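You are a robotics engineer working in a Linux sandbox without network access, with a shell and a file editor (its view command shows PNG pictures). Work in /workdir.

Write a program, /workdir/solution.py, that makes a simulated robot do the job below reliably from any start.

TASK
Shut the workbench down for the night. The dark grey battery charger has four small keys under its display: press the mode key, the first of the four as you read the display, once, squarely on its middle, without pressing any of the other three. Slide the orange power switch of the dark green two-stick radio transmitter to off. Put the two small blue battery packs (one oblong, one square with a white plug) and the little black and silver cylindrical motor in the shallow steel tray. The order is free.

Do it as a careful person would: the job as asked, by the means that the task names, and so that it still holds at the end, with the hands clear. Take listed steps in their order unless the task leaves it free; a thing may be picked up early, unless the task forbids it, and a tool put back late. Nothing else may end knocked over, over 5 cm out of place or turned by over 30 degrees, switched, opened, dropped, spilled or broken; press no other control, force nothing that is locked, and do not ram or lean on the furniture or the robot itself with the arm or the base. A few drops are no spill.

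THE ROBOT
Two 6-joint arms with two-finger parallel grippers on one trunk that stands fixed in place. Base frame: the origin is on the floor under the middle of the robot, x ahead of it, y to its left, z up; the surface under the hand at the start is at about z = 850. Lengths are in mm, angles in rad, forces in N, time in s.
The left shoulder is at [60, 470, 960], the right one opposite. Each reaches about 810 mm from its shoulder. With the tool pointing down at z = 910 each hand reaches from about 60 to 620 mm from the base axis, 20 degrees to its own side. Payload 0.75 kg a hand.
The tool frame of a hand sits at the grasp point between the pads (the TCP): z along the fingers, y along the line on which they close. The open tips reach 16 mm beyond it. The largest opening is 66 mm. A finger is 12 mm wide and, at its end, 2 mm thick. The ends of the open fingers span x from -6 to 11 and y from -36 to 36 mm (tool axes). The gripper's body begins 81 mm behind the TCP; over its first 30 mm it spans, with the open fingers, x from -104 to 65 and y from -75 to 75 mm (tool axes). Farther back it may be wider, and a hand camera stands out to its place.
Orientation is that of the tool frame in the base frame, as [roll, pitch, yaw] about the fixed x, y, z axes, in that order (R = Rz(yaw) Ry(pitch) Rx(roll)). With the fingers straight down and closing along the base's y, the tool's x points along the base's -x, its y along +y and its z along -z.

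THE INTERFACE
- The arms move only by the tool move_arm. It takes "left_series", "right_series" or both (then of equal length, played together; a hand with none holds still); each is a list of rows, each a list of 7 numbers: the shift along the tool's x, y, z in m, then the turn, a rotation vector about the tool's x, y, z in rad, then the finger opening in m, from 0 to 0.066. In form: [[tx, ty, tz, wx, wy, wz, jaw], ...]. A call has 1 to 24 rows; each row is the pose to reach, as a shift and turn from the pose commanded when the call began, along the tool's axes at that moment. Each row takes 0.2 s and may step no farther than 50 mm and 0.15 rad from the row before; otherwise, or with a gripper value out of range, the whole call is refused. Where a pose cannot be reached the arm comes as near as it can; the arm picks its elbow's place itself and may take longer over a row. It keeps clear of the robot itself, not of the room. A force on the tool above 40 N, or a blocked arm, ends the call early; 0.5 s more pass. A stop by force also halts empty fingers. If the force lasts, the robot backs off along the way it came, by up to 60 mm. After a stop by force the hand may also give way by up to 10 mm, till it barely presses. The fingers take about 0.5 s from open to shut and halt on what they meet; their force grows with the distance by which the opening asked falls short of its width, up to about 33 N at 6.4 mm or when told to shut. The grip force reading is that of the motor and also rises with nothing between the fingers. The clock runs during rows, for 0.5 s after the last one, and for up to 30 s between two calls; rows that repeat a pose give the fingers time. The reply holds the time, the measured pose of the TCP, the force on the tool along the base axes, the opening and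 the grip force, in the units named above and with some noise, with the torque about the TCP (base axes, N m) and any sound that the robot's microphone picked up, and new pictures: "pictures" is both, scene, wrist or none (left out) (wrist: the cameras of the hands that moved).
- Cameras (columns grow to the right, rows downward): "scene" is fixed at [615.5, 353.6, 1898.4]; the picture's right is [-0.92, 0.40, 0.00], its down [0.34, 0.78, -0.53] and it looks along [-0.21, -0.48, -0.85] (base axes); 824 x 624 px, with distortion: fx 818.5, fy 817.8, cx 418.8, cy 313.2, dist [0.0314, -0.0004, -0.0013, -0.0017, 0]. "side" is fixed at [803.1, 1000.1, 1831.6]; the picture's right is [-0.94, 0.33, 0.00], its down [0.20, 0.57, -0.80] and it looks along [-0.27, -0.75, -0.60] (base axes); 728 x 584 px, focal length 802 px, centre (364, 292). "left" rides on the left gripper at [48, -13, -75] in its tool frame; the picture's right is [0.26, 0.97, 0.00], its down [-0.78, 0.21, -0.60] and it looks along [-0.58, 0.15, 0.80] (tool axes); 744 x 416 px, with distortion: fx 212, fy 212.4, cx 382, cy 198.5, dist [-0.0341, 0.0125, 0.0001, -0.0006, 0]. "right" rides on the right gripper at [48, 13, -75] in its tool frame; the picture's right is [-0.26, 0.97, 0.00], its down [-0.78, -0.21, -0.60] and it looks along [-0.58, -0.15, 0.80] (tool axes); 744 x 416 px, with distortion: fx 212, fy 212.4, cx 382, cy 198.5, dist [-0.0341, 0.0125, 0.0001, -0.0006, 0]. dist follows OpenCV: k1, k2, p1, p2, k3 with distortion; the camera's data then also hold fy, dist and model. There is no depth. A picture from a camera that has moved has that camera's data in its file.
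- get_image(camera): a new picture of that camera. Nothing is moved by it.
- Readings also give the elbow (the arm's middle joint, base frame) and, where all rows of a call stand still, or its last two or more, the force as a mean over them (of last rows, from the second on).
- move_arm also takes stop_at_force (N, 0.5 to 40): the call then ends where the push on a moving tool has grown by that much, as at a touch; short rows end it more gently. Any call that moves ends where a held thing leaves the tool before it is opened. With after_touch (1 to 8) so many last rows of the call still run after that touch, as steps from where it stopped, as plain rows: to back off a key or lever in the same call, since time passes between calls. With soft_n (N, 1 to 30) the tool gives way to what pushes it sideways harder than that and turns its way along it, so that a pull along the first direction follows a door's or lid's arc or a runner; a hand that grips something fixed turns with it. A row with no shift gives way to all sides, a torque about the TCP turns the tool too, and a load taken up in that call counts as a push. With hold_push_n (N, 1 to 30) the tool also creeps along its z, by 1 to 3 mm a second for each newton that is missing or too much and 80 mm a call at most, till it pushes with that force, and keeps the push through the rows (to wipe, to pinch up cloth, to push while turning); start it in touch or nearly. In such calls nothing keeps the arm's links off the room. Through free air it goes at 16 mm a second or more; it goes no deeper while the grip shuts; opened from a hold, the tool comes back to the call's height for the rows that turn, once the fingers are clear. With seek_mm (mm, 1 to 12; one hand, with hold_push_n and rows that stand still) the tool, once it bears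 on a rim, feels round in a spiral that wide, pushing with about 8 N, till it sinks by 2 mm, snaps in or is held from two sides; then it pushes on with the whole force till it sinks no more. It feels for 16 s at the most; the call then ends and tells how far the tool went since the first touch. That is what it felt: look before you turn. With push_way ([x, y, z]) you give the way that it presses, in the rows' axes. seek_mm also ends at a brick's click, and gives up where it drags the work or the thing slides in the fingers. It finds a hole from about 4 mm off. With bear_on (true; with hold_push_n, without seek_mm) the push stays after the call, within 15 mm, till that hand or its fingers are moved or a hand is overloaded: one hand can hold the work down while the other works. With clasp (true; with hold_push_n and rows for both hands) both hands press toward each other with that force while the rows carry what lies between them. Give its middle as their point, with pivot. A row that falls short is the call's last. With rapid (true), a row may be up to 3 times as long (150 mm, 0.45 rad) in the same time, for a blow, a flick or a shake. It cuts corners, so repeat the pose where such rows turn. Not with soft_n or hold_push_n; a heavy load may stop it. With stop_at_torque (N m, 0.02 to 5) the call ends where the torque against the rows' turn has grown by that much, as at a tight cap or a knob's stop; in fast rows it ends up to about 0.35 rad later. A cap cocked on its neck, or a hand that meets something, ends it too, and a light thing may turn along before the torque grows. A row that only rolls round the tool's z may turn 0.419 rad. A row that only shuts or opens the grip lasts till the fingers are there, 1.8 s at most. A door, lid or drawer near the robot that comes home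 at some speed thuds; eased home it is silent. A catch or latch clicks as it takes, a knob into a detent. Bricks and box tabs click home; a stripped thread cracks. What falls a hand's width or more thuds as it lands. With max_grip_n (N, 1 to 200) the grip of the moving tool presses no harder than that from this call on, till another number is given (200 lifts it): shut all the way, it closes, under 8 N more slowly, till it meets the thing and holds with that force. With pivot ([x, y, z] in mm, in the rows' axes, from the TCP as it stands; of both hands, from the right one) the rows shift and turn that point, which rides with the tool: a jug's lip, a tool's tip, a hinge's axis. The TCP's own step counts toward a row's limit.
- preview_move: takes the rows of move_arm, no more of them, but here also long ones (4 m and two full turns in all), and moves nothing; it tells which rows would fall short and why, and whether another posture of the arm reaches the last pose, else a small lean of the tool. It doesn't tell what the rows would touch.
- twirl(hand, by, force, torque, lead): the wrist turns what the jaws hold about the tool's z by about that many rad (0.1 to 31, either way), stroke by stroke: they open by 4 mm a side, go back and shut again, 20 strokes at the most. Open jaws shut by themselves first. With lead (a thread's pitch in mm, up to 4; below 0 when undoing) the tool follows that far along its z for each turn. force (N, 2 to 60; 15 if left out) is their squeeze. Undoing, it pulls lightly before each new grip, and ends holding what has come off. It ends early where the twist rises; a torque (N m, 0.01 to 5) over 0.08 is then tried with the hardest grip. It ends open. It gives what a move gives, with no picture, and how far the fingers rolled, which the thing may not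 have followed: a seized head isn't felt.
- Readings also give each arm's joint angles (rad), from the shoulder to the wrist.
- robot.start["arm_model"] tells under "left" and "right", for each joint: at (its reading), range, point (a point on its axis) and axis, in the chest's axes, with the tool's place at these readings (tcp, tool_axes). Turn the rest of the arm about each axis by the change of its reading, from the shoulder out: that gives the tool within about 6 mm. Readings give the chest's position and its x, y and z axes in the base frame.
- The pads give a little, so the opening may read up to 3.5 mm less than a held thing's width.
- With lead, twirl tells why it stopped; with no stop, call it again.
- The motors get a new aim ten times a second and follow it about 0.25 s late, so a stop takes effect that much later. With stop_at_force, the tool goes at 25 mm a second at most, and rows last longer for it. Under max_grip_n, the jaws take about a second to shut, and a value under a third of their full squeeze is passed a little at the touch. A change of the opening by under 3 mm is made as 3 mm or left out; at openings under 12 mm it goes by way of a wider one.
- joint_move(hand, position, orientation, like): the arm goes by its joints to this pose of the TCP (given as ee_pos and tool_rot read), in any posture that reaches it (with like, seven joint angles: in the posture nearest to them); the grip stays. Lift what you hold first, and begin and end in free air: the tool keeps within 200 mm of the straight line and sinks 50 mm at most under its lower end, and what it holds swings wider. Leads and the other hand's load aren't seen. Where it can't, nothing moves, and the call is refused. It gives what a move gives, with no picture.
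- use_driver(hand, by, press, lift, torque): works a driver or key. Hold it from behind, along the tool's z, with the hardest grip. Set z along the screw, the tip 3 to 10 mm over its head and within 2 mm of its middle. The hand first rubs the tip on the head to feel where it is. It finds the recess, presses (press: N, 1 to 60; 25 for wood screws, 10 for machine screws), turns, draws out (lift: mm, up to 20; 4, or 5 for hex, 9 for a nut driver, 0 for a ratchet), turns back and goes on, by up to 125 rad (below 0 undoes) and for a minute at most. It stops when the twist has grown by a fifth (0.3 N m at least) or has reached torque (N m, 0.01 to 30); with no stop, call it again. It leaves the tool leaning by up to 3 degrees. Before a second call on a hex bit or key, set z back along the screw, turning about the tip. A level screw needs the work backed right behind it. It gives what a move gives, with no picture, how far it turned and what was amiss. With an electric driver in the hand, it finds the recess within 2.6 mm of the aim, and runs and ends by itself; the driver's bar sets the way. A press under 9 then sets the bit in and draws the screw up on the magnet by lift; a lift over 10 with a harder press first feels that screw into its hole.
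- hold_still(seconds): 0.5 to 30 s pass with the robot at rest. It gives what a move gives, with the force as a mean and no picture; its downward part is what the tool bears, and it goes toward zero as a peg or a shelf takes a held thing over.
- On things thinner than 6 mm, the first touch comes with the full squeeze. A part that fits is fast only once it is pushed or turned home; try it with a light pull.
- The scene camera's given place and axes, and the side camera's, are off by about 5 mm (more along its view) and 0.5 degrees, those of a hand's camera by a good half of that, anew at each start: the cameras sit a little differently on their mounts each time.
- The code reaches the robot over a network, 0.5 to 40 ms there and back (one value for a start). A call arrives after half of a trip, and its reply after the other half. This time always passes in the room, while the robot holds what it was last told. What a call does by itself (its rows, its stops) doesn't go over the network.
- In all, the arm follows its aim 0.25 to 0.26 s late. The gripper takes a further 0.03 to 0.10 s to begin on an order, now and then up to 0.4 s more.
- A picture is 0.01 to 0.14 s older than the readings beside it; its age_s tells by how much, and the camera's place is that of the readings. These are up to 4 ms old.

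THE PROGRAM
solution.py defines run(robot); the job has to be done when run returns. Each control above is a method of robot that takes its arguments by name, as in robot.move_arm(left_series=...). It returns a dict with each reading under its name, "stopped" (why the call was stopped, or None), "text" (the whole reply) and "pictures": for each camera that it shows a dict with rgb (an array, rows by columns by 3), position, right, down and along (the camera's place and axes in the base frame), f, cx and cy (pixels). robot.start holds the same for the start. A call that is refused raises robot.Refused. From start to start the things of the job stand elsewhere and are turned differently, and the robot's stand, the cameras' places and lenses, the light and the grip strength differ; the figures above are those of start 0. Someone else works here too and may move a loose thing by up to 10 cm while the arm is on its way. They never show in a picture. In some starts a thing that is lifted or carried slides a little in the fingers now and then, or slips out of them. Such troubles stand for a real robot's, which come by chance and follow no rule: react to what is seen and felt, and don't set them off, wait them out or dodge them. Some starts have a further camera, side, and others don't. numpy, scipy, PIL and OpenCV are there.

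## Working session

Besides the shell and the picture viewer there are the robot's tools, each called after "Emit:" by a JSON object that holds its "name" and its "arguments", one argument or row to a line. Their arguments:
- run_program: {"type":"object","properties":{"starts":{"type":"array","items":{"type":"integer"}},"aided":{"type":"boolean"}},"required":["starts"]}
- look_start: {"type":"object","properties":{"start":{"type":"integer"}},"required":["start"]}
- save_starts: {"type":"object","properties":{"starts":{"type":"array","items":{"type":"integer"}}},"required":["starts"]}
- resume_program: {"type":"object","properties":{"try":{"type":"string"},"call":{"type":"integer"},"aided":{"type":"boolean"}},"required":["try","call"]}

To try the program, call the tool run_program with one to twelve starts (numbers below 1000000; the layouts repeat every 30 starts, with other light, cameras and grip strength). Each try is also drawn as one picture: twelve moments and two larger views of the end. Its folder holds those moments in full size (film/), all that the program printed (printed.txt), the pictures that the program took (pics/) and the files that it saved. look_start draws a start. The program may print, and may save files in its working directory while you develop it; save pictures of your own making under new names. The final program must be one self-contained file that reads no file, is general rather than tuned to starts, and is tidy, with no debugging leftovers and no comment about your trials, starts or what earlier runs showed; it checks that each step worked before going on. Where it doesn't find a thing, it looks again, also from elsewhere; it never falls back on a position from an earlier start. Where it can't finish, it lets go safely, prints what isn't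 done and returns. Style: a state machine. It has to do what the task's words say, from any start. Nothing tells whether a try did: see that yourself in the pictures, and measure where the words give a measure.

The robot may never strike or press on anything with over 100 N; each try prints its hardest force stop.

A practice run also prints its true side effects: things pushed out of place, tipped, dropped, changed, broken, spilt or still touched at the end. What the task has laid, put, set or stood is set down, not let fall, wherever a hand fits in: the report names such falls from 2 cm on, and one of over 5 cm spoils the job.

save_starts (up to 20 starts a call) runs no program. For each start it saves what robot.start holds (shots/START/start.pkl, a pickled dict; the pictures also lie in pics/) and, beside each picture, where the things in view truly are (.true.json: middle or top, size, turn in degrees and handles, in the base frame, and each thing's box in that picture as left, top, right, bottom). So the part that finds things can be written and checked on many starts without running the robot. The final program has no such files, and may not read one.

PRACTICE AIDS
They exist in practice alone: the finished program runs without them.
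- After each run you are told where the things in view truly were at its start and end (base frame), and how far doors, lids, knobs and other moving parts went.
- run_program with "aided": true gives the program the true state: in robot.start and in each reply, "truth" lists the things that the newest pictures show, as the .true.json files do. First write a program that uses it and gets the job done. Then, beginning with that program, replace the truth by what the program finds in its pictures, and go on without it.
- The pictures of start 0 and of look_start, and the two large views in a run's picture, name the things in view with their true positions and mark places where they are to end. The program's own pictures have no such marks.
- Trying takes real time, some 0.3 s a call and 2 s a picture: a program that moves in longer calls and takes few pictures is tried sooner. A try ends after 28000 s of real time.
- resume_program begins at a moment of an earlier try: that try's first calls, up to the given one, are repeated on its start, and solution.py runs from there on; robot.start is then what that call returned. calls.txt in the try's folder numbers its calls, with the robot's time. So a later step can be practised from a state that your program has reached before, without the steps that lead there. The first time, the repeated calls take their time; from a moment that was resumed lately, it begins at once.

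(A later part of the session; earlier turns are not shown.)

```bash
cd /workdir/dev; ./mk; wc -l p[1-6]_*.py ../solution.py; cat tail.py; cat p6_*.py
```

```text
   140 p1_geom.py
   314 p2_cam.py
   241 p3_arm.py
   239 p4_find.py
   212 p5_plan.py
   412 p6_job.py
  1595 ../solution.py
  3153 total


import pickle as _pk, time as _tm, traceback as _tb, builtins as _bi
np.set_printoptions(legacy='1.25',precision=1,suppress=True,linewidth=170)
SKIP=[]; MAXREC=4; STATE={'ev':[]}; _P=[]
def print(*a):
    _bi.print('[%d]'%(len(_P[0].log)-1),*[np.array(x) if isinstance(x,tuple) else '%.3f'%x if isinstance(x,(float,np.floating)) else x for x in a])
Fit.__repr__=lambda f:'%s %.0f %.2f'%(f.position,np.degrees(f.yaw),f.score)
class _Log:
    def __init__(s,robot): s._r=robot; s.start=robot.start; s.Refused=robot.Refused; s.log=[('start',{},robot.start)]
    def __getattr__(s,n):
        def f(**kw):
            r=getattr(s._r,n)(**kw); s.log.append((n,kw,r))
            if 'job' in STATE: STATE.setdefault('errs',{})[len(s.log)-1]=[a.error for a in STATE['job'].arms]
            if r.get('stopped'): print('STOP',r['stopped'][:200])
            for l in r['text'].split('\n'):
                if 'sound' in l or 'micro' in l or 'heard' in l: print(l[:200])
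            return r
        return f
def _trace(name):
    f=getattr(Job,name)
    def g(s,*a,**k):
        STATE['ev'].append((len(_P[0].log)-1,name,s.task,dict(fits={n:(x.position,x.yaw,x.score) for n,x in s.fits.items()},panel=s.panel and (s.panel.position,s.panel.yaw,s.panel.score),plan=s.plan,err=[x.error for x in s.arms],grasp=s.grasp and (s.grasp.arm.side,s.grasp.R,s.grasp.tcp,s.grasp.cost),deliv=s.delivery and (s.delivery.R,s.delivery.tcp,s.delivery.cost))))
        if name=='recover':
            STATE['n']=STATE.get('n',0)+1
            if STATE['n']>MAXREC: raise KeyError('dev abort')
        return f(s,*a,**k)
    setattr(Job,name,g)
for _n in 'survey choose recover let_go finish find_item hover take_hold carry set_down check_tray find_switch slide_switch find_key aim_at_key press_key leave_key'.split():
    if hasattr(Job,_n): _trace(_n)
def run(robot):
    p=_Log(robot); _P[:]=[p]; t=_tm.process_time(); j=STATE['job']=Job(p); j.done|=set(SKIP)
    try: j.run()
    except Exception: print(_tb.format_exc()[-1200:])
    finally:
        del STATE['job']; STATE['err']=[a.error for a in j.arms]; STATE['free']=np.packbits(j.room.free)
        print('cpu %.0f'%(_tm.process_time()-t)); _pk.dump((p.log,STATE),open('log.pkl','wb'))


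# ---------------------------------------------------------------------------------------------- the job

# Place of the TCP, then heading, lean and roll in degrees, for the right hand; the left one mirrors them.
SURVEY = [(280, -330, 1110, 0, 0, 0), (300, -130, 1110, 50, 10, 30), (390, -30, 1115, 70, 25, 110),
          (520, -160, 1115, 20, 38, 145), (370, -290, 1150, -5, 25, 0), (430, -480, 1115, 30, 15, -60),
          (560, -330, 1120, 25, 42, -145)]
PARKED = (260, -600, 1130, -30, 0, 0)
NEAR_BENCH, FAR_BENCH = (np.array([420, -50]), (200, 520)), (np.array([700, -50]), (170, 520))
WAYS = [-UP, np.array([0.4, 0.4, -1]), np.array([0.4, -0.4, -1]), np.array([-0.3, 0, -1])]
SHAPES = {"tray": TRAY, "transmitter": TRANSMITTER, **ITEMS}
SHOULDER_PLAY, ELBOW_PLAY = 0.065, 0.035
ATTEMPTS, TIME_LIMIT = 6, 1200


class Job:
    """The state machine: each state is a method that does one step, checks it, and returns the next state."""

    def __init__(self, robot):
        self.robot, self.room = robot, Room()
        self.arms = [Arm(robot, side, self.room) for side in ("right", "left")]
        self.calibration = Calibration(self.arms)
        self.fits, self.not_charger = {}, []
        self.attempts = dict.fromkeys(["survey", *ITEMS, "switch", "key"], 0)
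        self.done, self.carried, self.set_in = set(), set(), set()
        self.task = self.grasp = self.delivery = self.trail = self.plan = self.panel = self.car = None

    def run(self):
        after_trouble = {self.recover: self.let_go, self.let_go: self.choose, self.finish: None}
        state = self.choose
        while state:
            try:
                state = state()
            except (Trouble, self.robot.Refused) as trouble:
                print(f"{self.task}: {trouble}")
                state = after_trouble.get(state, self.recover)
        left = [task for task in self.attempts if task not in self.done]
        print("Not done: " + ", ".join(left) if left else "The workbench is shut down.")

    # ------------------------------------------------------------------ moving and looking

    def station(self, x, y, z, heading, lean, roll, **options):
        mirror = 1 if self.arm.side == "right" else -1
        R = tool_frame(deg(heading * mirror), deg(lean), deg(roll * mirror))
        self.arm.travel(self.arm.chain.inverse(R, np.array([x, y * mirror, z])), **options)

    def use(self, arm):
        """Works with this arm from now on, with the other one out of the way."""
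        if arm is not self.arm:
            self.station(*PARKED)
            self.arm = arm

    def glance(self):
        view = self.arm.view()
        self.calibration.add(view, 8)
        self.room.carve(view)
        return view

    def look(self, point, distance, way, arms=None):
        """Brings a hand camera to bear on a point."""
        plans = [(*plan_look(arm, point, distance, way), arm) for arm in arms or self.arms]
        q, cost, arm = min(plans, key=lambda plan: plan[1] + 15 * (plan[2] is not self.arm))
        if np.isinf(cost):
            raise Trouble("no safe place to look from")
        self.use(arm)
        arm.jaw = OPEN
        arm.travel(q, pictures="wrist")
        return self.glance()

    def note(self, name, fit):
        self.fits[name] = fit
        self.room.note(name, fit, SHAPES[name].boxes)

    def in_tray(self, places, margin=0.0):
        return (np.abs(self.fits["tray"].to_own(places)[..., :2]) < TRAY_INSIDE / 2 + margin).all(-1)

    def open_to(self, name):
        """Where a thing may lie: not where another one is known to be."""
        def allowed(places):
            good = np.ones(places.shape[:-1], bool)
            if name in ITEMS:
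                good &= away_from(places, [self.fits[n].position for n in ITEMS if n != name and n in self.fits], 16)
                if "transmitter" in self.fits:
                    good &= (np.abs(self.fits["transmitter"].to_own(places)[..., :2] - [-18, 0]) > [75, 86]).any(-1)
                if "tray" in self.fits and name == "motor":
                    good &= ~self.in_tray(places, 6)
            return good
        return allowed

    def still_there(self, name, view):
        """Tells whether the view shows a thing about where it was, and notes its exact place."""
        old, shape = self.fits[name], SHAPES[name]
        new = shape.settle([view], old)
        moved = np.linalg.norm(new.position - old.position)
        same = moved < 13 and new.score > (max(shape.least, 0.72 * old.score) if moved > 4 else 0.7 * shape.least)
        print(name, "%.2f -> %.2f" % (old.score, new.score), (new.position - old.position)[:2]) if not same or moved > 3 else 0
        if same:
            self.note(name, new)
        return same

    def relocate(self, name):
        """Finds a thing in a close view: near its last place, or else wherever a new round of looks shows it."""
        for attempt, way in enumerate(WAYS):
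            if attempt == 2 or name not in self.fits:
                self.take_stock(self.tour(8), [name])
            if name not in self.fits:
                continue
            for _ in range(2):
                last = self.fits[name].position
                view = self.look(last, 210, way)
                fit = spot({name: SHAPES[name]}, [view], last, 150, self.open_to(name)).get(name)
                if fit is None:
                    break
                self.note(name, fit)
                if np.linalg.norm(fit.position - last) < 40:
                    self.room.update()
                    return view
        raise Trouble(f"the {name} is not to be seen")

    def tour(self, search):
        """Views of the whole bench from both hands."""
        views = []
        for arm in self.arms[::-1]:
            self.use(arm)
            arm.jaw = OPEN
            for station in SURVEY:
                self.station(*station, pictures="wrist")
                views.append(arm.view())
                self.calibration.add(views[-1], search)
        return views

    def take_stock(self, views, names):
        for group in (("tray", "transmitter"), ("square pack", "oblong pack"), ("motor",)):
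            sought = {name: SHAPES[name] for name in group if name in names}
            for name, fit in spot(sought, views, *NEAR_BENCH, self.open_to(group[0]), doubt=0.4).items():
                self.note(name, fit)

    def place_car(self):
        """The model car is tall and open, so that its hull is too rough to pass close by; its own shape is not."""
        self.car = CAR.settle(self.calibration.views, self.car)
        print("car", self.car) if self.car.score < 0.31 else 0
        if self.car.score > CAR.least:
            self.room.fill("car", self.car.to_base(CAR_SURFACE))
        self.room.update()

    # ------------------------------------------------------------------ states: in general

    def choose(self):
        tasks = self.attempts if "survey" in self.done else ["survey"]
        waiting = [task for task in tasks if task not in self.done and self.attempts[task] < ATTEMPTS]
        if not waiting or self.arm.reply["t"] > TIME_LIMIT:
            return self.finish
        self.task = min(waiting, key=lambda task: self.attempts[task] // 3)
        self.attempts[self.task] += 1
        for arm in self.arms:
            arm.clicks = 0
        return {"survey": self.survey, "switch": self.find_switch, "key": self.find_key}.get(self.task, self.find_item)

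    def survey(self):
        for arm in self.arms:
            arm.anchor()
        views = self.tour(26)
        if self.calibration.polish() > 0.01:
            raise Trouble("the views of the bench don't agree")
        for view in views:
            self.room.carve(view)
        self.take_stock(views, SHAPES)
        self.car = CAR.pick(views, *FAR_BENCH)
        self.place_car()
        self.done.add("survey")
        return self.check_tray

    def recover(self):
        """Takes what the hand still holds back the way it came."""
        if self.trail is not None and self.holds():
            self.arm.follow(self.trail[np.abs(self.trail - self.arm.q).max(1).argmin()::-1], 12, free=False)
        return self.let_go

    def let_go(self):
        """Opens the fingers, low over the bench if they hold something, and draws the hand back."""
        arm, laden, self.trail = self.arm, self.trail is not None, None
        if self.task == "key" and arm.clicks:
            self.done.add("key")
        if laden:
            place = arm.point(self.grasp.middle)
            below = np.r_[place[:2], BENCH_Z + ITEMS[self.task].height]
            self.note(self.task, Fit(below, self.fits[self.task].yaw, 0.0))
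            if self.holds():
                arm.shift(below - place, 10, free=False)
                arm.grip(arm.opening + 8)
        arm.draw_back(55)
        return self.check_tray if laden else self.choose

    def finish(self):
        self.station(*PARKED)

    # ------------------------------------------------------------------ states: packs and motor

    def check_tray(self):
        """Looks where the tray stands, and which of the things that the hand has carried lie in it."""
        view, found = self.relocate("tray"), {}
        middle, shapes = self.fits["tray"].position, {name: IN_TRAY[name] for name in self.carried}
        for attempt, way in enumerate(WAYS[:3]):
            if attempt and self.carried - set(found):
                view = self.look(middle, 190, way)
            found = spot(shapes, [view], middle, 70, lambda places: self.in_tray(places, -6), 0.9, found)
            found = {name: fit for name, fit in found.items() if name in self.set_in or fit.score > 1.2 * shapes[name].least}
        print("in tray", *("%s %.2f" % (n[:3], f.score) for n, f in found.items())) if len(found) != len(self.carried) or len(found) == 3 else 0
        for name, fit in found.items():
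            self.fits[name] = fit
            self.room.note(name, fit, IN_TRAY[name].boxes)
        self.done = (self.done - self.carried) | set(found)
        return self.choose

    def holds(self):
        return self.grasp.widths[0] - 4.5 < self.arm.opening < self.grasp.widths[1] + 2

    def last_item(self):
        return self.done.issuperset(set(ITEMS) - {self.task})

    def find_item(self):
        self.relocate(self.task)
        self.carried.discard(self.task)
        self.set_in.discard(self.task)
        return self.hover

    def hover(self):
        name, planned = self.task, self.fits[self.task]
        self.grasp = grasp = plan_fetch(self.arms, name, planned, self.fits["tray"], self.last_item())
        if grasp is None:
            self.look(planned.position, 200, WAYS[self.attempts[name] % len(WAYS)])
            raise Trouble("no clear way to take it to the tray")
        self.use(grasp.arm)
        self.arm.jaw = grasp.opening
        self.arm.travel(self.arm.posture(grasp.R, grasp.tcp - HOVER * grasp.R[:, 2]), pictures="wrist")
        if not self.still_there(name, self.glance()):
            raise Trouble("it is no longer where it was")
        now = self.fits[name]
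        spin = turn(2, now.yaw - planned.yaw)
        grasp.R, grasp.tcp = spin @ grasp.R, now.position + spin @ (grasp.tcp - planned.position)
        return self.take_hold

    def take_hold(self):
        arm, grasp = self.arm, self.grasp
        arm.home_in(grasp.R, grasp.tcp - 24 * grasp.R[:, 2], 2.0, pace=15)
        arm.line(grasp.R, grasp.tcp, 8, free=False, pictures="wrist")
        arm.grip(0)
        if not self.holds():
            width = arm.opening
            arm.grip(grasp.opening)
            raise Trouble(f"the fingers closed to {width:.0f} mm")
        self.carried.add(self.task)
        self.trail = arm.straight(grasp.R, grasp.tcp + CARRY * UP)
        arm.follow(self.trail, 10, pictures="wrist")
        return self.carry

    def carry(self):
        arm, tray = self.arm, self.fits["tray"]
        R, tcp = arm.chain.forward(arm.q)
        tcp[2] = self.grasp.tcp[2] + CARRY
        self.delivery = plan_delivery(self.grasp, R, tcp, tray, self.last_item())
        if self.delivery is None:
            raise Trouble("no way into the tray from here")
        self.trail = np.vstack([self.trail, self.delivery.path])
        arm.follow(self.delivery.path, 22, pictures="wrist")
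        if match([arm.view()], TRAY.layers, tray.position, 4, TRAY.cell, [tray.yaw]).score < 0.8 * TRAY.least:
            raise Trouble("the tray is no longer where it was")
        return self.set_down

    def set_down(self):
        arm, R, tcp = self.arm, self.delivery.R, self.delivery.tcp
        arm.home_in(R, tcp + (CARRY - 6) * UP, 2.0)
        arm.line(R, tcp - UP, 7, free=False)
        if not self.holds():
            raise Trouble("it is no longer between the fingers")
        arm.grip(arm.opening + 8)
        self.trail = None
        self.set_in.add(self.task)
        spin = R @ self.grasp.R.T
        old = self.fits[self.task]
        self.note(self.task, Fit(tcp + R @ self.grasp.middle, old.yaw + np.arctan2(spin[1, 0], spin[0, 0]), old.score))
        arm.line(R, tcp + CARRY * UP, 10)
        return self.check_tray

    # ------------------------------------------------------------------ states: transmitter

    def knob_place(self, view):
        radio = self.fits["transmitter"]
        knob = KNOB.settle([view], Fit(radio.to_base([-33, 0, 3.5]), radio.yaw, 0))
        print("knob", radio.to_own(knob.position), knob.score)
        if knob.score < KNOB.least:
            raise Trouble("the switch is not to be seen")
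        return radio.to_own(knob.position)

    def find_switch(self):
        knob = self.knob_place(self.relocate("transmitter"))
        if knob[0] < SWITCH_OFF + 2:
            self.done.add("switch")
            return self.choose
        plans = [(*plan_slide(arm, self.fits["transmitter"], knob), arm) for arm in self.arms]
        self.plan, cost, arm = min(plans, key=lambda plan: plan[1])
        if np.isinf(cost):
            raise Trouble("it is out of reach")
        self.use(arm)
        return self.slide_switch

    def slide_switch(self):
        arm, planned = self.arm, self.fits["transmitter"]
        R, start, end = self.plan
        arm.travel(arm.posture(R, start + HOVER * UP), pictures="wrist")
        if not self.still_there("transmitter", self.glance()):
            raise Trouble("the transmitter is no longer where it was")
        radio = self.fits["transmitter"]
        start, end = (radio.to_base(planned.to_own(place)) for place in (start, end))
        arm.grip(0)
        arm.home_in(R, start + 12 * UP, 1.5, pace=15)
        arm.home_in(R, start, 1.0, pace=6, pictures="wrist")
        arm.line(R, end + 4 * unit(end - start), 4, free=False, pictures="wrist")
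        print("slide", radio.to_own(arm.point(np.zeros(3))) - radio.to_own(end))
        arm.line(R, start + 4 * UP, 10)
        arm.line(R, start + HOVER * UP, 20)
        return self.choose

    # ------------------------------------------------------------------ states: charger

    def sight_panel(self, view):
        """Finds the keys anew in a close view, at the distance at which their pattern has the right size."""
        fit = CHARGER.settle([view], self.panel)
        ray = unit(fit.position - view.position)
        self.panel = max((match([view], CHARGER.layers, fit.position + farther * ray, 1.5, CHARGER.cell,
                                fit.yaw + deg(np.arange(-1, 1.1, 0.5))) for farther in range(-6, 7)),
                         key=lambda f: f.score)
        print("panel", self.panel, "%.0f" % np.linalg.norm(fit.position - view.position))
        if self.panel.score < CHARGER.least:
            raise Trouble("the keys are not to be seen from close by")

    def find_key(self):
        others = [*(fit.position for fit in (self.car, *self.fits.values())), *self.not_charger[-2:]]
        self.panel = CHARGER.search(self.calibration.views, *FAR_BENCH, lambda places: away_from(places, others, 95))
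        arm = min(self.arms, key=lambda a: np.linalg.norm(a.chain.shoulder - self.panel.position))
        for way in WAYS[:3]:
            view = self.look(self.panel.position, 200, way - 2 * key_normal(self.panel), [arm])
            if (rough := CHARGER.search([view], self.panel.position, 30)).score > 2.3 * CHARGER.least:
                break
        else:
            self.not_charger.append(self.panel.position)
            raise Trouble("the keys are not to be seen")
        self.panel = CHARGER.settle([view], rough)
        print("panel %.2f" % rough.score, self.panel)
        self.room.fill("charger", self.panel.to_base(CHARGER_SURFACE))
        self.place_car()
        self.plan = plan_press(arm, self.panel)
        if self.plan is None:
            raise Trouble("there is no clear way to it")
        return self.aim_at_key

    def aim_at_key(self):
        arm, R = self.arm, self.plan
        arm.grip(0)
        for back in KEY_SIGHTS:
            tcp = press_place(R, self.panel, back)
            if back == KEY_SIGHTS[0]:
                arm.travel(arm.posture(R, tcp), pictures="wrist")
            else:
                arm.line(R, tcp, 6, pictures="wrist")
            self.sight_panel(arm.view())
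        corner = press_corner(R, self.panel)
        for back in KEY_CREEP:
            arm.nudge(R, corner, press_place(R, self.panel, back) + R @ corner)
        for _ in range(8):
            height, miss = self.over_key()
            if arm.clicks or height < 4 or (height < 9 and miss < 0.6):
                break
            arm.nudge(R, corner, key_middle(self.panel) + max(0.7 * height, 6) * UP)
        print("aim", self.over_key(), arm.q * 100, key_normal(self.panel) @ R * 100)
        return self.press_key if self.over_key()[1] < 1.5 else self.leave_key

    def over_key(self):
        """How far the fingertips are above the middle of the key, and how far aside of it."""
        offset = self.arm.point(press_corner(self.plan, self.panel)) - key_middle(self.panel)
        return offset[2], np.linalg.norm(offset[:2])

    def press_key(self):
        """One even stroke well beyond the key; it goes deeper only as long as no click is heard."""
        for stroke in (self.over_key()[0] + 14, 8, 8):
            if not self.arm.clicks:
                self.arm.sink(stroke, 5.5)
                print("press", self.arm.clicks, (self.arm.point(press_corner(self.plan, self.panel)) - key_middle(self.panel)) @ turn(2, self.panel.yaw) @ turn(1, -PANEL_SLOPE))
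        return self.leave_key

    def leave_key(self):
        """Lifts the fingertips off in one go, through the play of shoulder and elbow, before drawing back."""
        arm, R = self.arm, self.plan
        arm.lift(arm.sent[1] - arm.read[1] + SHOULDER_PLAY, ELBOW_PLAY, rows=2)
        print("left", self.over_key())
        for _ in range(6):
            if self.over_key()[0] > KEY_HEADROOM - 3:
                break
            arm.lift(0.008, 0.004)
        arm.friction.note(arm.q, np.array([0, -1, 0, 0, 0, 0]), arm.read - arm.sent)
        arm.line(R, press_place(R, self.panel, KEY_SIGHTS[-1]), 5)
        arm.line(R, press_place(R, self.panel, KEY_SIGHTS[0]), 8)
        if not arm.clicks:
            raise Trouble("it did not click")
        self.done.add("key")
        return self.check_tray


def run(robot):
    Job(robot).run()
```

```bash
cd /workdir/dev; cat p1_*.py p2_*.py
```

```text
"""Shuts the workbench down: packs and motor into the tray, transmitter off, charger mode key pressed.

Lengths are in mm and angles in rad, in the base frame. The arms are soft and their readings are some degrees
off, so the program first calibrates them on the bench top's mottling and then works from the hand cameras.
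"""
from dataclasses import dataclass
from functools import lru_cache

import cv2
import numpy as np
from scipy import ndimage
from scipy.optimize import least_squares, lsq_linear
from scipy.spatial.transform import Rotation

BENCH_Z = 850.0
UP = np.array([0.0, 0.0, 1.0])
OPEN = 66.0
TIP = 16.0
deg = np.radians


class Trouble(Exception):
    """A step did not work out."""


# ---------------------------------------------------------------------------------------------- geometry

def turn(axis, angle):
    """Rotation matrices about x, y or z (axis 0, 1, 2), for any array of angles."""
    angle = np.asarray(angle, float)
    a, b = (axis + 1) % 3, (axis + 2) % 3
    R = np.zeros(angle.shape + (3, 3))
    R[..., axis, axis] = 1
    R[..., a, a] = R[..., b, b] = np.cos(angle)
    R[..., b, a], R[..., a, b] = np.sin(angle), -np.sin(angle)
    return R


def flipped(R):
    return np.swapaxes(R, -1, -2)


def unit(v):
    return v / np.linalg.norm(v, axis=-1, keepdims=True)


def wrap(angle, period=2 * np.pi):
    return (angle + period / 2) % period - period / 2


def short_of(wanted, have):
    return np.maximum(0, wanted - have)


def angle_between(ways, way):
    """In degrees."""
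    return np.degrees(np.arccos(np.clip(unit(ways) @ unit(way), -1, 1)))


def away_from(places, others, distance):
    """Which places are farther than a distance from all the others, as seen from above."""
    return np.all([np.ones(places.shape[:-1]), *(np.linalg.norm((places - other)[..., :2], axis=-1) > distance
                                                 for other in others)], axis=0)


def squared_up(axes):
    """The rotation matrix whose columns are nearest to the three given axes."""
    u, _, vt = np.linalg.svd(np.array(axes, float).T)
    return u @ vt


def combinations(*values):
    return [v.ravel() for v in np.meshgrid(*values, indexing="ij")]


def tool_frame(heading, lean, roll):
    """Tool axes that lean from straight down toward a heading, and are then rolled about the fingers."""
    return turn(2, heading) @ turn(1, np.pi - np.asarray(lean)) @ turn(2, roll)


def block(middle, size):
    """The corners of a box."""
    return np.array(middle, float) + np.stack(combinations(*[[-s / 2, s / 2] for s in size]), 1)


def box_surface(middle, size, pitch):
    grid = np.stack(combinations(*[np.linspace(-s / 2, s / 2, int(s / pitch) + 2) for s in size]), 1)
    return grid[np.isclose(np.abs(grid), np.array(size) / 2).any(1)] + middle


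class Chain:
    """Kinematics of one arm: waist, shoulder, elbow and a roll-pitch-roll wrist, zero when stretched along x."""

    def __init__(self, model, chest):
        used = [0, 1, 3, 4, 5, 6]
        points = np.array(model["point"])[used] + chest
        tcp = np.array(model["tcp"]) + chest
        self.shoulder = points[1]
        self.upper, self.fore, self.hand = np.linalg.norm(np.diff([*points[[1, 2, 4]], tcp], axis=0), axis=1)
        angles = self.inverse(squared_up(model["tool_axes"]), tcp)
        sense = np.sign((self.joint_axes(angles)[0] * np.array(model["axis"])[used]).sum(1))
        ends = angles + sense * (np.array(model["range"])[used].T - np.array(model["at"])[used])
        self.low, self.high = ends.min(0), ends.max(0)

    def links(self, q):
        """Elbow, wrist, tool axes and TCP."""
        upper = turn(2, q[..., 0]) @ turn(1, q[..., 1])
        fore = upper @ turn(1, q[..., 2])
        R = fore @ turn(0, q[..., 3]) @ turn(1, q[..., 4]) @ turn(0, q[..., 5]) @ turn(1, np.pi / 2)
        elbow = self.shoulder + self.upper * upper[..., 0]
        wrist = elbow + self.fore * fore[..., 0]
        return elbow, wrist, R, wrist + self.hand * R[..., 2]

    def forward(self, q):
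        return self.links(q)[2:]

    def inverse(self, R, tcp):
        """Joint angles with the elbow up; NaN where the pose is out of reach."""
        d = tcp - self.hand * R[..., 2] - self.shoulder
        cosine = ((d ** 2).sum(-1) - self.upper ** 2 - self.fore ** 2) / (2 * self.upper * self.fore)
        bend = np.arccos(np.where(np.abs(cosine) <= 1, cosine, np.nan))
        waist = np.arctan2(d[..., 1], d[..., 0])
        pitch = (-np.arctan2(d[..., 2], np.hypot(d[..., 0], d[..., 1]))
                 - np.arctan2(self.fore * np.sin(bend), self.upper + self.fore * np.cos(bend)))
        M = flipped(turn(2, waist) @ turn(1, pitch + bend)) @ R @ turn(1, -np.pi / 2)
        return np.stack([waist, pitch, bend, np.arctan2(M[..., 1, 0], -M[..., 2, 0]),
                         np.arccos(np.clip(M[..., 0, 0], -1, 1)), np.arctan2(M[..., 0, 1], M[..., 0, 2])], -1)

    def joint_axes(self, q):
        """Each joint's axis, and a point on it."""
        elbow, wrist, R, _ = self.links(q)
        side = turn(2, q[0])[:, 1]
        across = (turn(2, q[0]) @ turn(1, q[1] + q[2]) @ turn(0, q[3]))[:, 1]
        axes = np.array([UP, side, side, unit(wrist - elbow), across, R[:, 2]])
        return axes, np.array([self.shoulder, self.shoulder, elbow, wrist, wrist, wrist])

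    def levers(self, q, point):
        """How a point that rides on the hand moves with each joint (6 x 3)."""
        axes, origins = self.joint_axes(q)
        return np.cross(axes, point - origins)


# ---------------------------------------------------------------------------------------------- the hand

# Height along the tool's z, least and greatest x, and thickness of a finger.
FINGER_SECTIONS = np.array([(16, -2.5, 8.5, 1.5), (0, -8, 12, 8), (-25, -18, 18, 17), (-40, -27, 29, 27),
                            (-55, -27, 29, 27), (-74, -19, 19, 27)], float)
# Middle and size of the boxes that hold the gripper's body.
BODY_BOXES = [((0, 0, -90), (38, 150, 18)), ((0, 0, -97), (66, 110, 4)), ((-3, 0, -117), (52, 48, 40)),
              ((-78, 0, -120), (52, 44, 42)), ((-42, 0, -127), (30, 22, 20)), ((0, 0, -176), (40, 52, 80)),
              ((54, 0, -82), (20, 46, 20))]
BODY = np.vstack([box_surface(*box, pitch=20) for box in BODY_BOXES])
PAD = np.array([3, 0, TIP])


def finger_points(opening, side, z=np.linspace(-74, TIP, 13)):
    """Points on one finger's outline in tool axes."""
    back, front, thick = (np.interp(-z, -FINGER_SECTIONS[:, 0], FINGER_SECTIONS[:, k]) for k in (1, 2, 3))
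    return np.vstack([np.c_[back + a * (front - back), side * (opening / 2 + b * thick), z]
                      for a in (0, 0.5, 1) for b in (0, 1)])


def hand_points(opening, lowest=TIP):
    """Points on the whole hand, down to a given height along the fingers."""
    return np.vstack([BODY, *(finger_points(opening, side, np.linspace(-74, lowest, 7)) for side in (1, -1))])


def tip_points(opening):
    return np.vstack([finger_points(opening, side, np.linspace(-20, TIP, 7)) for side in (1, -1)])


# ---------------------------------------------------------------------------------------------- pictures

def grown(mask, radius):
    kernel = cv2.getStructuringElement(cv2.MORPH_ELLIPSE, (2 * abs(radius) + 1,) * 2)
    return (cv2.dilate if radius > 0 else cv2.erode)(mask.astype(np.uint8), kernel) > 0


def blur(image, sigma):
    return cv2.GaussianBlur(np.asarray(image, np.float32), (0, 0), sigma)


def sample(image, pixels):
    """Image values at a two-dimensional array of pixel places; zero outside the image."""
    return cv2.remap(np.asarray(image, np.float32), pixels.astype(np.float32), None, cv2.INTER_LINEAR)


class View:
    """A hand camera's picture with its colour classes, placed by the arm's present calibration."""

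    def __init__(self, arm, picture):
        self.arm, self.angles = arm, arm.read
        self.rgb = np.asarray(picture["rgb"])
        self.focal = np.array([picture["f"], picture.get("fy", picture["f"])])
        self.middle = np.array([picture["cx"], picture["cy"]])
        self.distortion = np.array(picture.get("dist", np.zeros(5)), float)
        self.place()
        self.clear = ~grown(self.own_hand(arm.opening), 3)
        red, green, warm, cool = self.colours()
        self.bench = (warm > 0.27) & (warm < 1.15) & (np.abs(cool + 0.02) < 0.16) & (red > 3.4)
        self.mat = (warm < -0.25) & (cool > 0) & (cool < -0.55 * warm) & (green > 4.1)

    def colours(self):
        """The logarithms of red and green, and by how much those of red and of blue exceed that of green."""
        red, green, blue = np.log(blur(self.rgb, 0.7) + 4).transpose(2, 0, 1)
        return red, green, red - green, blue - green

    @lru_cache(maxsize=16)
    def cues(self):
        """Pictures that are about 0.5 where a certain kind of surface shows, and less elsewhere."""
        red, green, warm, cool = self.colours()
        bright = np.maximum(red, green)
        around = np.log(cv2.medianBlur(self.rgb, 15) + np.float32(4))
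        on_grey = grown((np.ptp(around, axis=2) < 0.22) & (around[..., 1] < 4.95), -1)
        tint = (warm - around[..., 0] + around[..., 1]) * on_grey
        colour = blur(self.rgb[..., 0], 0.7) - blur(self.rgb[..., 1], 0.7)
        usual = np.subtract(*cv2.medianBlur(self.rgb, 61).astype(np.float32).transpose(2, 0, 1)[:2])
        faded = np.clip(1.3 - 1.5 * np.abs(colour) / np.maximum(np.abs(usual), 35), 0, 1)
        cues = {"ground": (self.bench | self.mat) - 0.5,
                "blue": ((cool > 0.3) & (cool > -0.9 * warm)) - 0.5,
                "steel": ((np.abs(cool) < 0.3) & (np.abs(warm) < 0.27)) - 0.5,
                "metal": faded * (np.abs(cool) < 0.3) * np.where(bright < 5.1, 1, 0.5) - 0.5,
                "red": np.clip(2 * warm, 0, 1) - 0.5,
                "orange": ((warm > 0.45) & (cool < -0.2) & (red > 4.6)) - 0.5,
                "pale": np.clip(np.minimum(red, green) - 4.55, -0.5, 0.5),
                "grey": on_grey - 0.5,
                "print": np.clip(bright - around[..., :2].max(2), -0.1, 0.6) * on_grey,
                "red print": np.clip(4 * tint, -0.3, 0.6),
                "green print": np.clip(-4 * tint, -0.3, 0.6)}
        return {name: cue.astype(np.float16) for name, cue in cues.items()}

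    def place(self):
        self.axes, self.position = self.arm.camera_pose(self.angles, self.arm.error)

    def own_hand(self, opening):
        R, tcp = self.arm.chain.forward(self.angles + self.arm.error[:6])
        mask = np.zeros(self.rgb.shape[:2], np.uint8)
        for side in (1, -1):
            local = (finger_points(opening, side) @ R.T + tcp - self.position) @ self.axes
            outline = self.to_pixels(local[local[:, 2] > 5]).clip(-3000, 3000)
            cv2.fillConvexPoly(mask, cv2.convexHull(outline.astype(np.int32)), 1)
        return mask

    def to_pixels(self, local):
        x, y = local[..., 0] / local[..., 2], local[..., 1] / local[..., 2]
        k1, k2, p1, p2, k3 = self.distortion
        r2 = x * x + y * y
        gain = 1 + r2 * (k1 + r2 * (k2 + r2 * k3))
        return np.stack([x * gain + 2 * p1 * x * y + p2 * (r2 + 2 * x * x),
                         y * gain + 2 * p2 * x * y + p1 * (r2 + 2 * y * y)], -1) * self.focal + self.middle

    def project(self, points):
        """Pixel places of points; those far outside the field of view fall off the picture."""
        local = (points - self.position) @ self.axes
        outside = np.hypot(local[..., 0], local[..., 1]) > 2.4 * local[..., 2]
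        local[outside] = UP
        pixels = self.to_pixels(local)
        pixels[outside] = -50
        return pixels

    def sharpness(self, points):
        """How large level patches at these places show, compared with one right under the camera at 200 mm."""
        way = self.position - points
        return np.maximum(way[..., 2], 0) / np.linalg.norm(way, axis=-1) ** 3 * 200 ** 2

    def sees(self, points):
        """Which of a list of points are in the picture and not behind the fingers."""
        return sample(self.clear, self.project(np.atleast_2d(points))[None])[0] > 0.99


# ---------------------------------------------------------------------------------------------- calibration

class Calibration:
    """Finds each arm's joint offsets and camera seat, so that all its views of the bench's mottling agree."""

    SPREAD = np.r_[deg([1.2, 0.4, 0.4, 3, 3, 3, 0.3, 0.3, 0.3]), 2.5, 2.5, 2.5]
    CELL, PATCH, PLENTY = 1.5, 14, 60
    PLANE = np.stack([*np.meshgrid(np.arange(200, 640, CELL), np.arange(-680, 680, CELL))], -1)
    PLANE = np.concatenate([PLANE, np.full_like(PLANE[..., :1], BENCH_Z)], -1)

    def __init__(self, arms):
        self.arms, self.views, self.textures, self.pairs = arms, [], [], []

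    def add(self, view, search):
        """Takes in a new view, unless there are plenty."""
        if len(self.views) >= self.PLENTY:
            return
        self.views.append(view)
        self.textures.append(self.texture(view))
        if self.tie(len(self.views) - 1, search):
            self.solve()
            self.textures[-1] = self.texture(view)
            if search > 10:
                self.textures = [self.texture(v) for v in self.views]

    def polish(self):
        """Matches all views afresh, now that they nearly agree; tells the mean mismatch in rad."""
        self.textures = [self.texture(v) for v in self.views]
        self.pairs = []
        for index in range(len(self.views)):
            self.tie(index, 6)
        return self.solve() if self.pairs else np.inf

    def texture(self, view):
        """The mottling as seen from above, evened out in contrast, and where it is known."""
        height = view.position[2] - BENCH_Z
        pixels = view.project(self.PLANE)
        known = sample(grown(view.bench & view.clear, -3), pixels) > 0.99
        known &= np.linalg.norm(self.PLANE - view.position, axis=-1) < 2.6 * height
        linear = view.rgb.astype(np.float32) ** 2.2
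        pigment = np.log(np.maximum(linear[..., 0] - linear[..., 1], 50))
        flat = sample(blur(pigment, max(0.8, 130 / height)), pixels)

        def mean(image, sigma):
            return blur(image * known, sigma) / np.maximum(blur(known, sigma), 1e-3)

        detail = (mean(flat, 1) - mean(flat, 4)) * known
        return detail / (np.sqrt(mean(detail ** 2, 6)) + 2e-3), known

    def tie(self, index, search):
        known = self.textures[index][1]
        overlap = [(known & other[1]).sum() for other in self.textures[:index]]
        ties = 0
        for other in np.argsort(overlap)[::-1][:4]:
            found = self.match(self.textures[index], self.textures[other], search)
            if len(found):
                found = found[np.linspace(0, len(found) - 1, min(len(found), 30)).astype(int)]
                rays = [unit((self.PLANE[0, 0] + np.c_[cells * self.CELL, np.zeros(len(cells))] - view.position)
                             @ view.axes) for cells, view in ((found[:, :2], self.views[index]),
                                                              (found[:, 2:], self.views[other]))]
                self.pairs.append((np.tile([index, other], (len(found), 1)), np.stack(rays, 1)))
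                ties += len(found)
        return ties

    def match(self, first, second, search):
        """Cells of the first texture and the places where they show in the second."""
        half, size = self.PATCH, 2 * self.PATCH + 1
        share = [cv2.blur(known.astype(np.float32), (size, size)) for _, known in (first, second)]
        spots = np.argwhere(((share[0] > 0.8) & (share[1] > 0.6))[half:-half:12, half:-half:12]) * 12 + half
        padded, found = np.pad(second[0], search), []
        for r, c in spots[::len(spots) // 150 + 1]:
            score = cv2.matchTemplate(padded[r - half:r + half + 1 + 2 * search, c - half:c + half + 1 + 2 * search],
                                      first[0][r - half:r + half + 1, c - half:c + half + 1], cv2.TM_CCORR) / size ** 2
            _, best, _, (i, j) = cv2.minMaxLoc(score)
            if best > 0.35 and 0 < min(i, j) and max(i, j) < 2 * search:
                di, dj = (0.5 * (a - b) / min(a - 2 * best + b, -1e-6)
                          for a, b in (score[j, [i - 1, i + 1]], score[[j - 1, j + 1], i]))
                found.append((c, r, c + i + di - search, r + j + dj - search))
        found = np.array(found).reshape(-1, 4)
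        if len(found) >= 10:
            _, agree = cv2.findHomography(found[:, :2], found[:, 2:], cv2.RANSAC, 1.0)
            if agree is not None and agree.sum() >= max(10, 0.25 * len(found)):
                return found[agree.ravel() > 0]
        return found[:0]

    def solve(self):
        which, rays = (np.concatenate(part) for part in zip(*self.pairs))
        angles = np.array([view.angles for view in self.views])
        owned = [np.array([view.arm is arm for view in self.views]) for arm in self.arms]

        def mismatch(scaled):
            axes, position = np.zeros((len(angles), 3, 3)), np.zeros((len(angles), 3))
            for arm, own, error in zip(self.arms, owned, scaled.reshape(len(self.arms), -1) * self.SPREAD):
                axes[own], position[own] = arm.camera_pose(angles[own], error)
            way, origin = np.einsum("nkij,nkj->nki", axes[which], rays), position[which]
            reach = (BENCH_Z - origin[..., 2]) / np.minimum(way[..., 2], -0.05)
            hit = origin + way * reach[..., None]
            return (hit[:, 0, :2] - hit[:, 1, :2]) / reach.mean(1, keepdims=True)

        def residual(scaled):
            miss = mismatch(scaled).ravel() / 0.003
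            return np.r_[miss / (1 + miss ** 2) ** 0.25, scaled]

        fit = least_squares(residual, np.ravel([arm.error / self.SPREAD for arm in self.arms]),
                            method="lm", ftol=1e-4, diff_step=None)
        for arm, error in zip(self.arms, fit.x.reshape(len(self.arms), -1) * self.SPREAD):
            arm.error = error
        for view in self.views:
            view.place()
        return np.median(np.linalg.norm(mismatch(fit.x), axis=1))


# ---------------------------------------------------------------------------------------------- free space

class Room:
    """What stands on the bench: the space through which no view has seen the bare bench or the mat."""

    CELL, CEILING = 5.0, BENCH_Z + 215
    CORNER = np.array([252.5, -647.5, BENCH_Z + 7.5])
    SHAPE = (124, 240, 42)

    def __init__(self):
        self.cells = (np.indices(self.SHAPE).transpose(1, 2, 3, 0) * self.CELL + self.CORNER).astype(np.float32)
        self.free = np.zeros(self.SHAPE, bool)
        self.hidden = np.zeros(self.SHAPE, np.uint8)
        self.solid = self.field = None
        self.things, self.fixtures = {}, {}

    def carve(self, view):
        ground = grown(grown(view.bench | view.mat, -2), 1)
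        left = ~self.free
        u, v = np.rint(view.project(self.cells[left])).astype(int).T
        inside = (u >= 0) & (u < ground.shape[1]) & (v >= 0) & (v < ground.shape[0])
        u, v = u * inside, v * inside
        seen = inside & view.clear[v, u]
        self.free[left] = seen & ground[v, u]
        self.hidden[left] += seen

    def note(self, name, fit, boxes):
        """Puts a recognised thing's own boxes in the place of its rough hull."""
        self.things[name] = fit, np.array(boxes, float)
        low, high = (extreme(np.vstack([block(*box) for box in boxes]), axis=0) for extreme in (np.min, np.max))
        top = high[2] + (high - low)[:2].min()
        own = fit.to_own(self.cells)
        self.free |= ((own > low - 12) & (own < np.r_[high[:2], top] + 12)).all(-1)

    def fill(self, name, points):
        """Puts a large thing's own surface in the place of its hull, which spreads the more the higher it reaches."""
        filled = np.zeros(self.SHAPE, bool)
        filled[tuple(np.rint((points - self.CORNER) / self.CELL).astype(int).clip(0, np.array(self.SHAPE) - 1).T)] = 1
        aside = ndimage.distance_transform_edt(~filled.any(2))[..., None] * self.CELL
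        shadow = aside < 8 + 1.5 * short_of(self.cells[0, 0, :, 2], BENCH_Z + 35)
        self.fixtures[name] = ndimage.binary_fill_holes(filled), shadow

    def update(self):
        hull = ~self.free & (self.hidden >= 3) & ~np.any([shadow for _, shadow in self.fixtures.values()], axis=0)
        near_edge = ndimage.median_filter(self.free[..., 0].argmax(0), 61)
        hull[np.arange(self.SHAPE[0])[:, None] <= near_edge + 1] = False  # no bench shows behind the space before it
        if "car" in self.fixtures:
            for level in range(1, self.SHAPE[2]):  # nothing else on the bench overhangs much
                hull[..., level] &= grown(hull[..., level - 1], level % 2)
        self.solid = np.any([hull, *(filled for filled, _ in self.fixtures.values())], axis=0)
        depth = np.where(self.solid, 0.5 - ndimage.distance_transform_cdt(self.solid),
                         ndimage.distance_transform_edt(~self.solid) - 0.5)
        self.field = depth.astype(np.float32) * self.CELL

    def distance(self, points, ignore=None):
        """How far points are from the nearest thing; before the first look, from the height the hands start at."""
        if self.field is None:
            return points[..., 2] - self.CEILING
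        flat = points.reshape(-1, 3)
        index = (flat - self.CORNER) / self.CELL
        inside = np.clip(index, 0, np.array(self.SHAPE) - 1)
        gap = ndimage.map_coordinates(self.field, inside.T, order=1)
        beyond = np.linalg.norm(index - inside, axis=-1) * self.CELL
        gap = np.where(beyond > 0, np.hypot(np.maximum(gap, 0), beyond), gap)
        low = np.flatnonzero(flat[:, 2] < BENCH_Z + 110)
        for name, (fit, boxes) in self.things.items():
            if name != ignore:
                near = low[np.abs(flat[low, :2] - fit.position[:2]).max(1, initial=0) < boxes[:, 1].max() / 2 + 70]
                out = np.abs(fit.to_own(flat[near])[:, None] - boxes[:, 0]) - boxes[:, 1] / 2
                signed = np.linalg.norm(np.maximum(out, 0), axis=-1) + np.minimum(out.max(-1), 0)
                gap[near] = np.minimum(gap[near], signed.min(1))
        return gap.reshape(points.shape[:-1])
```

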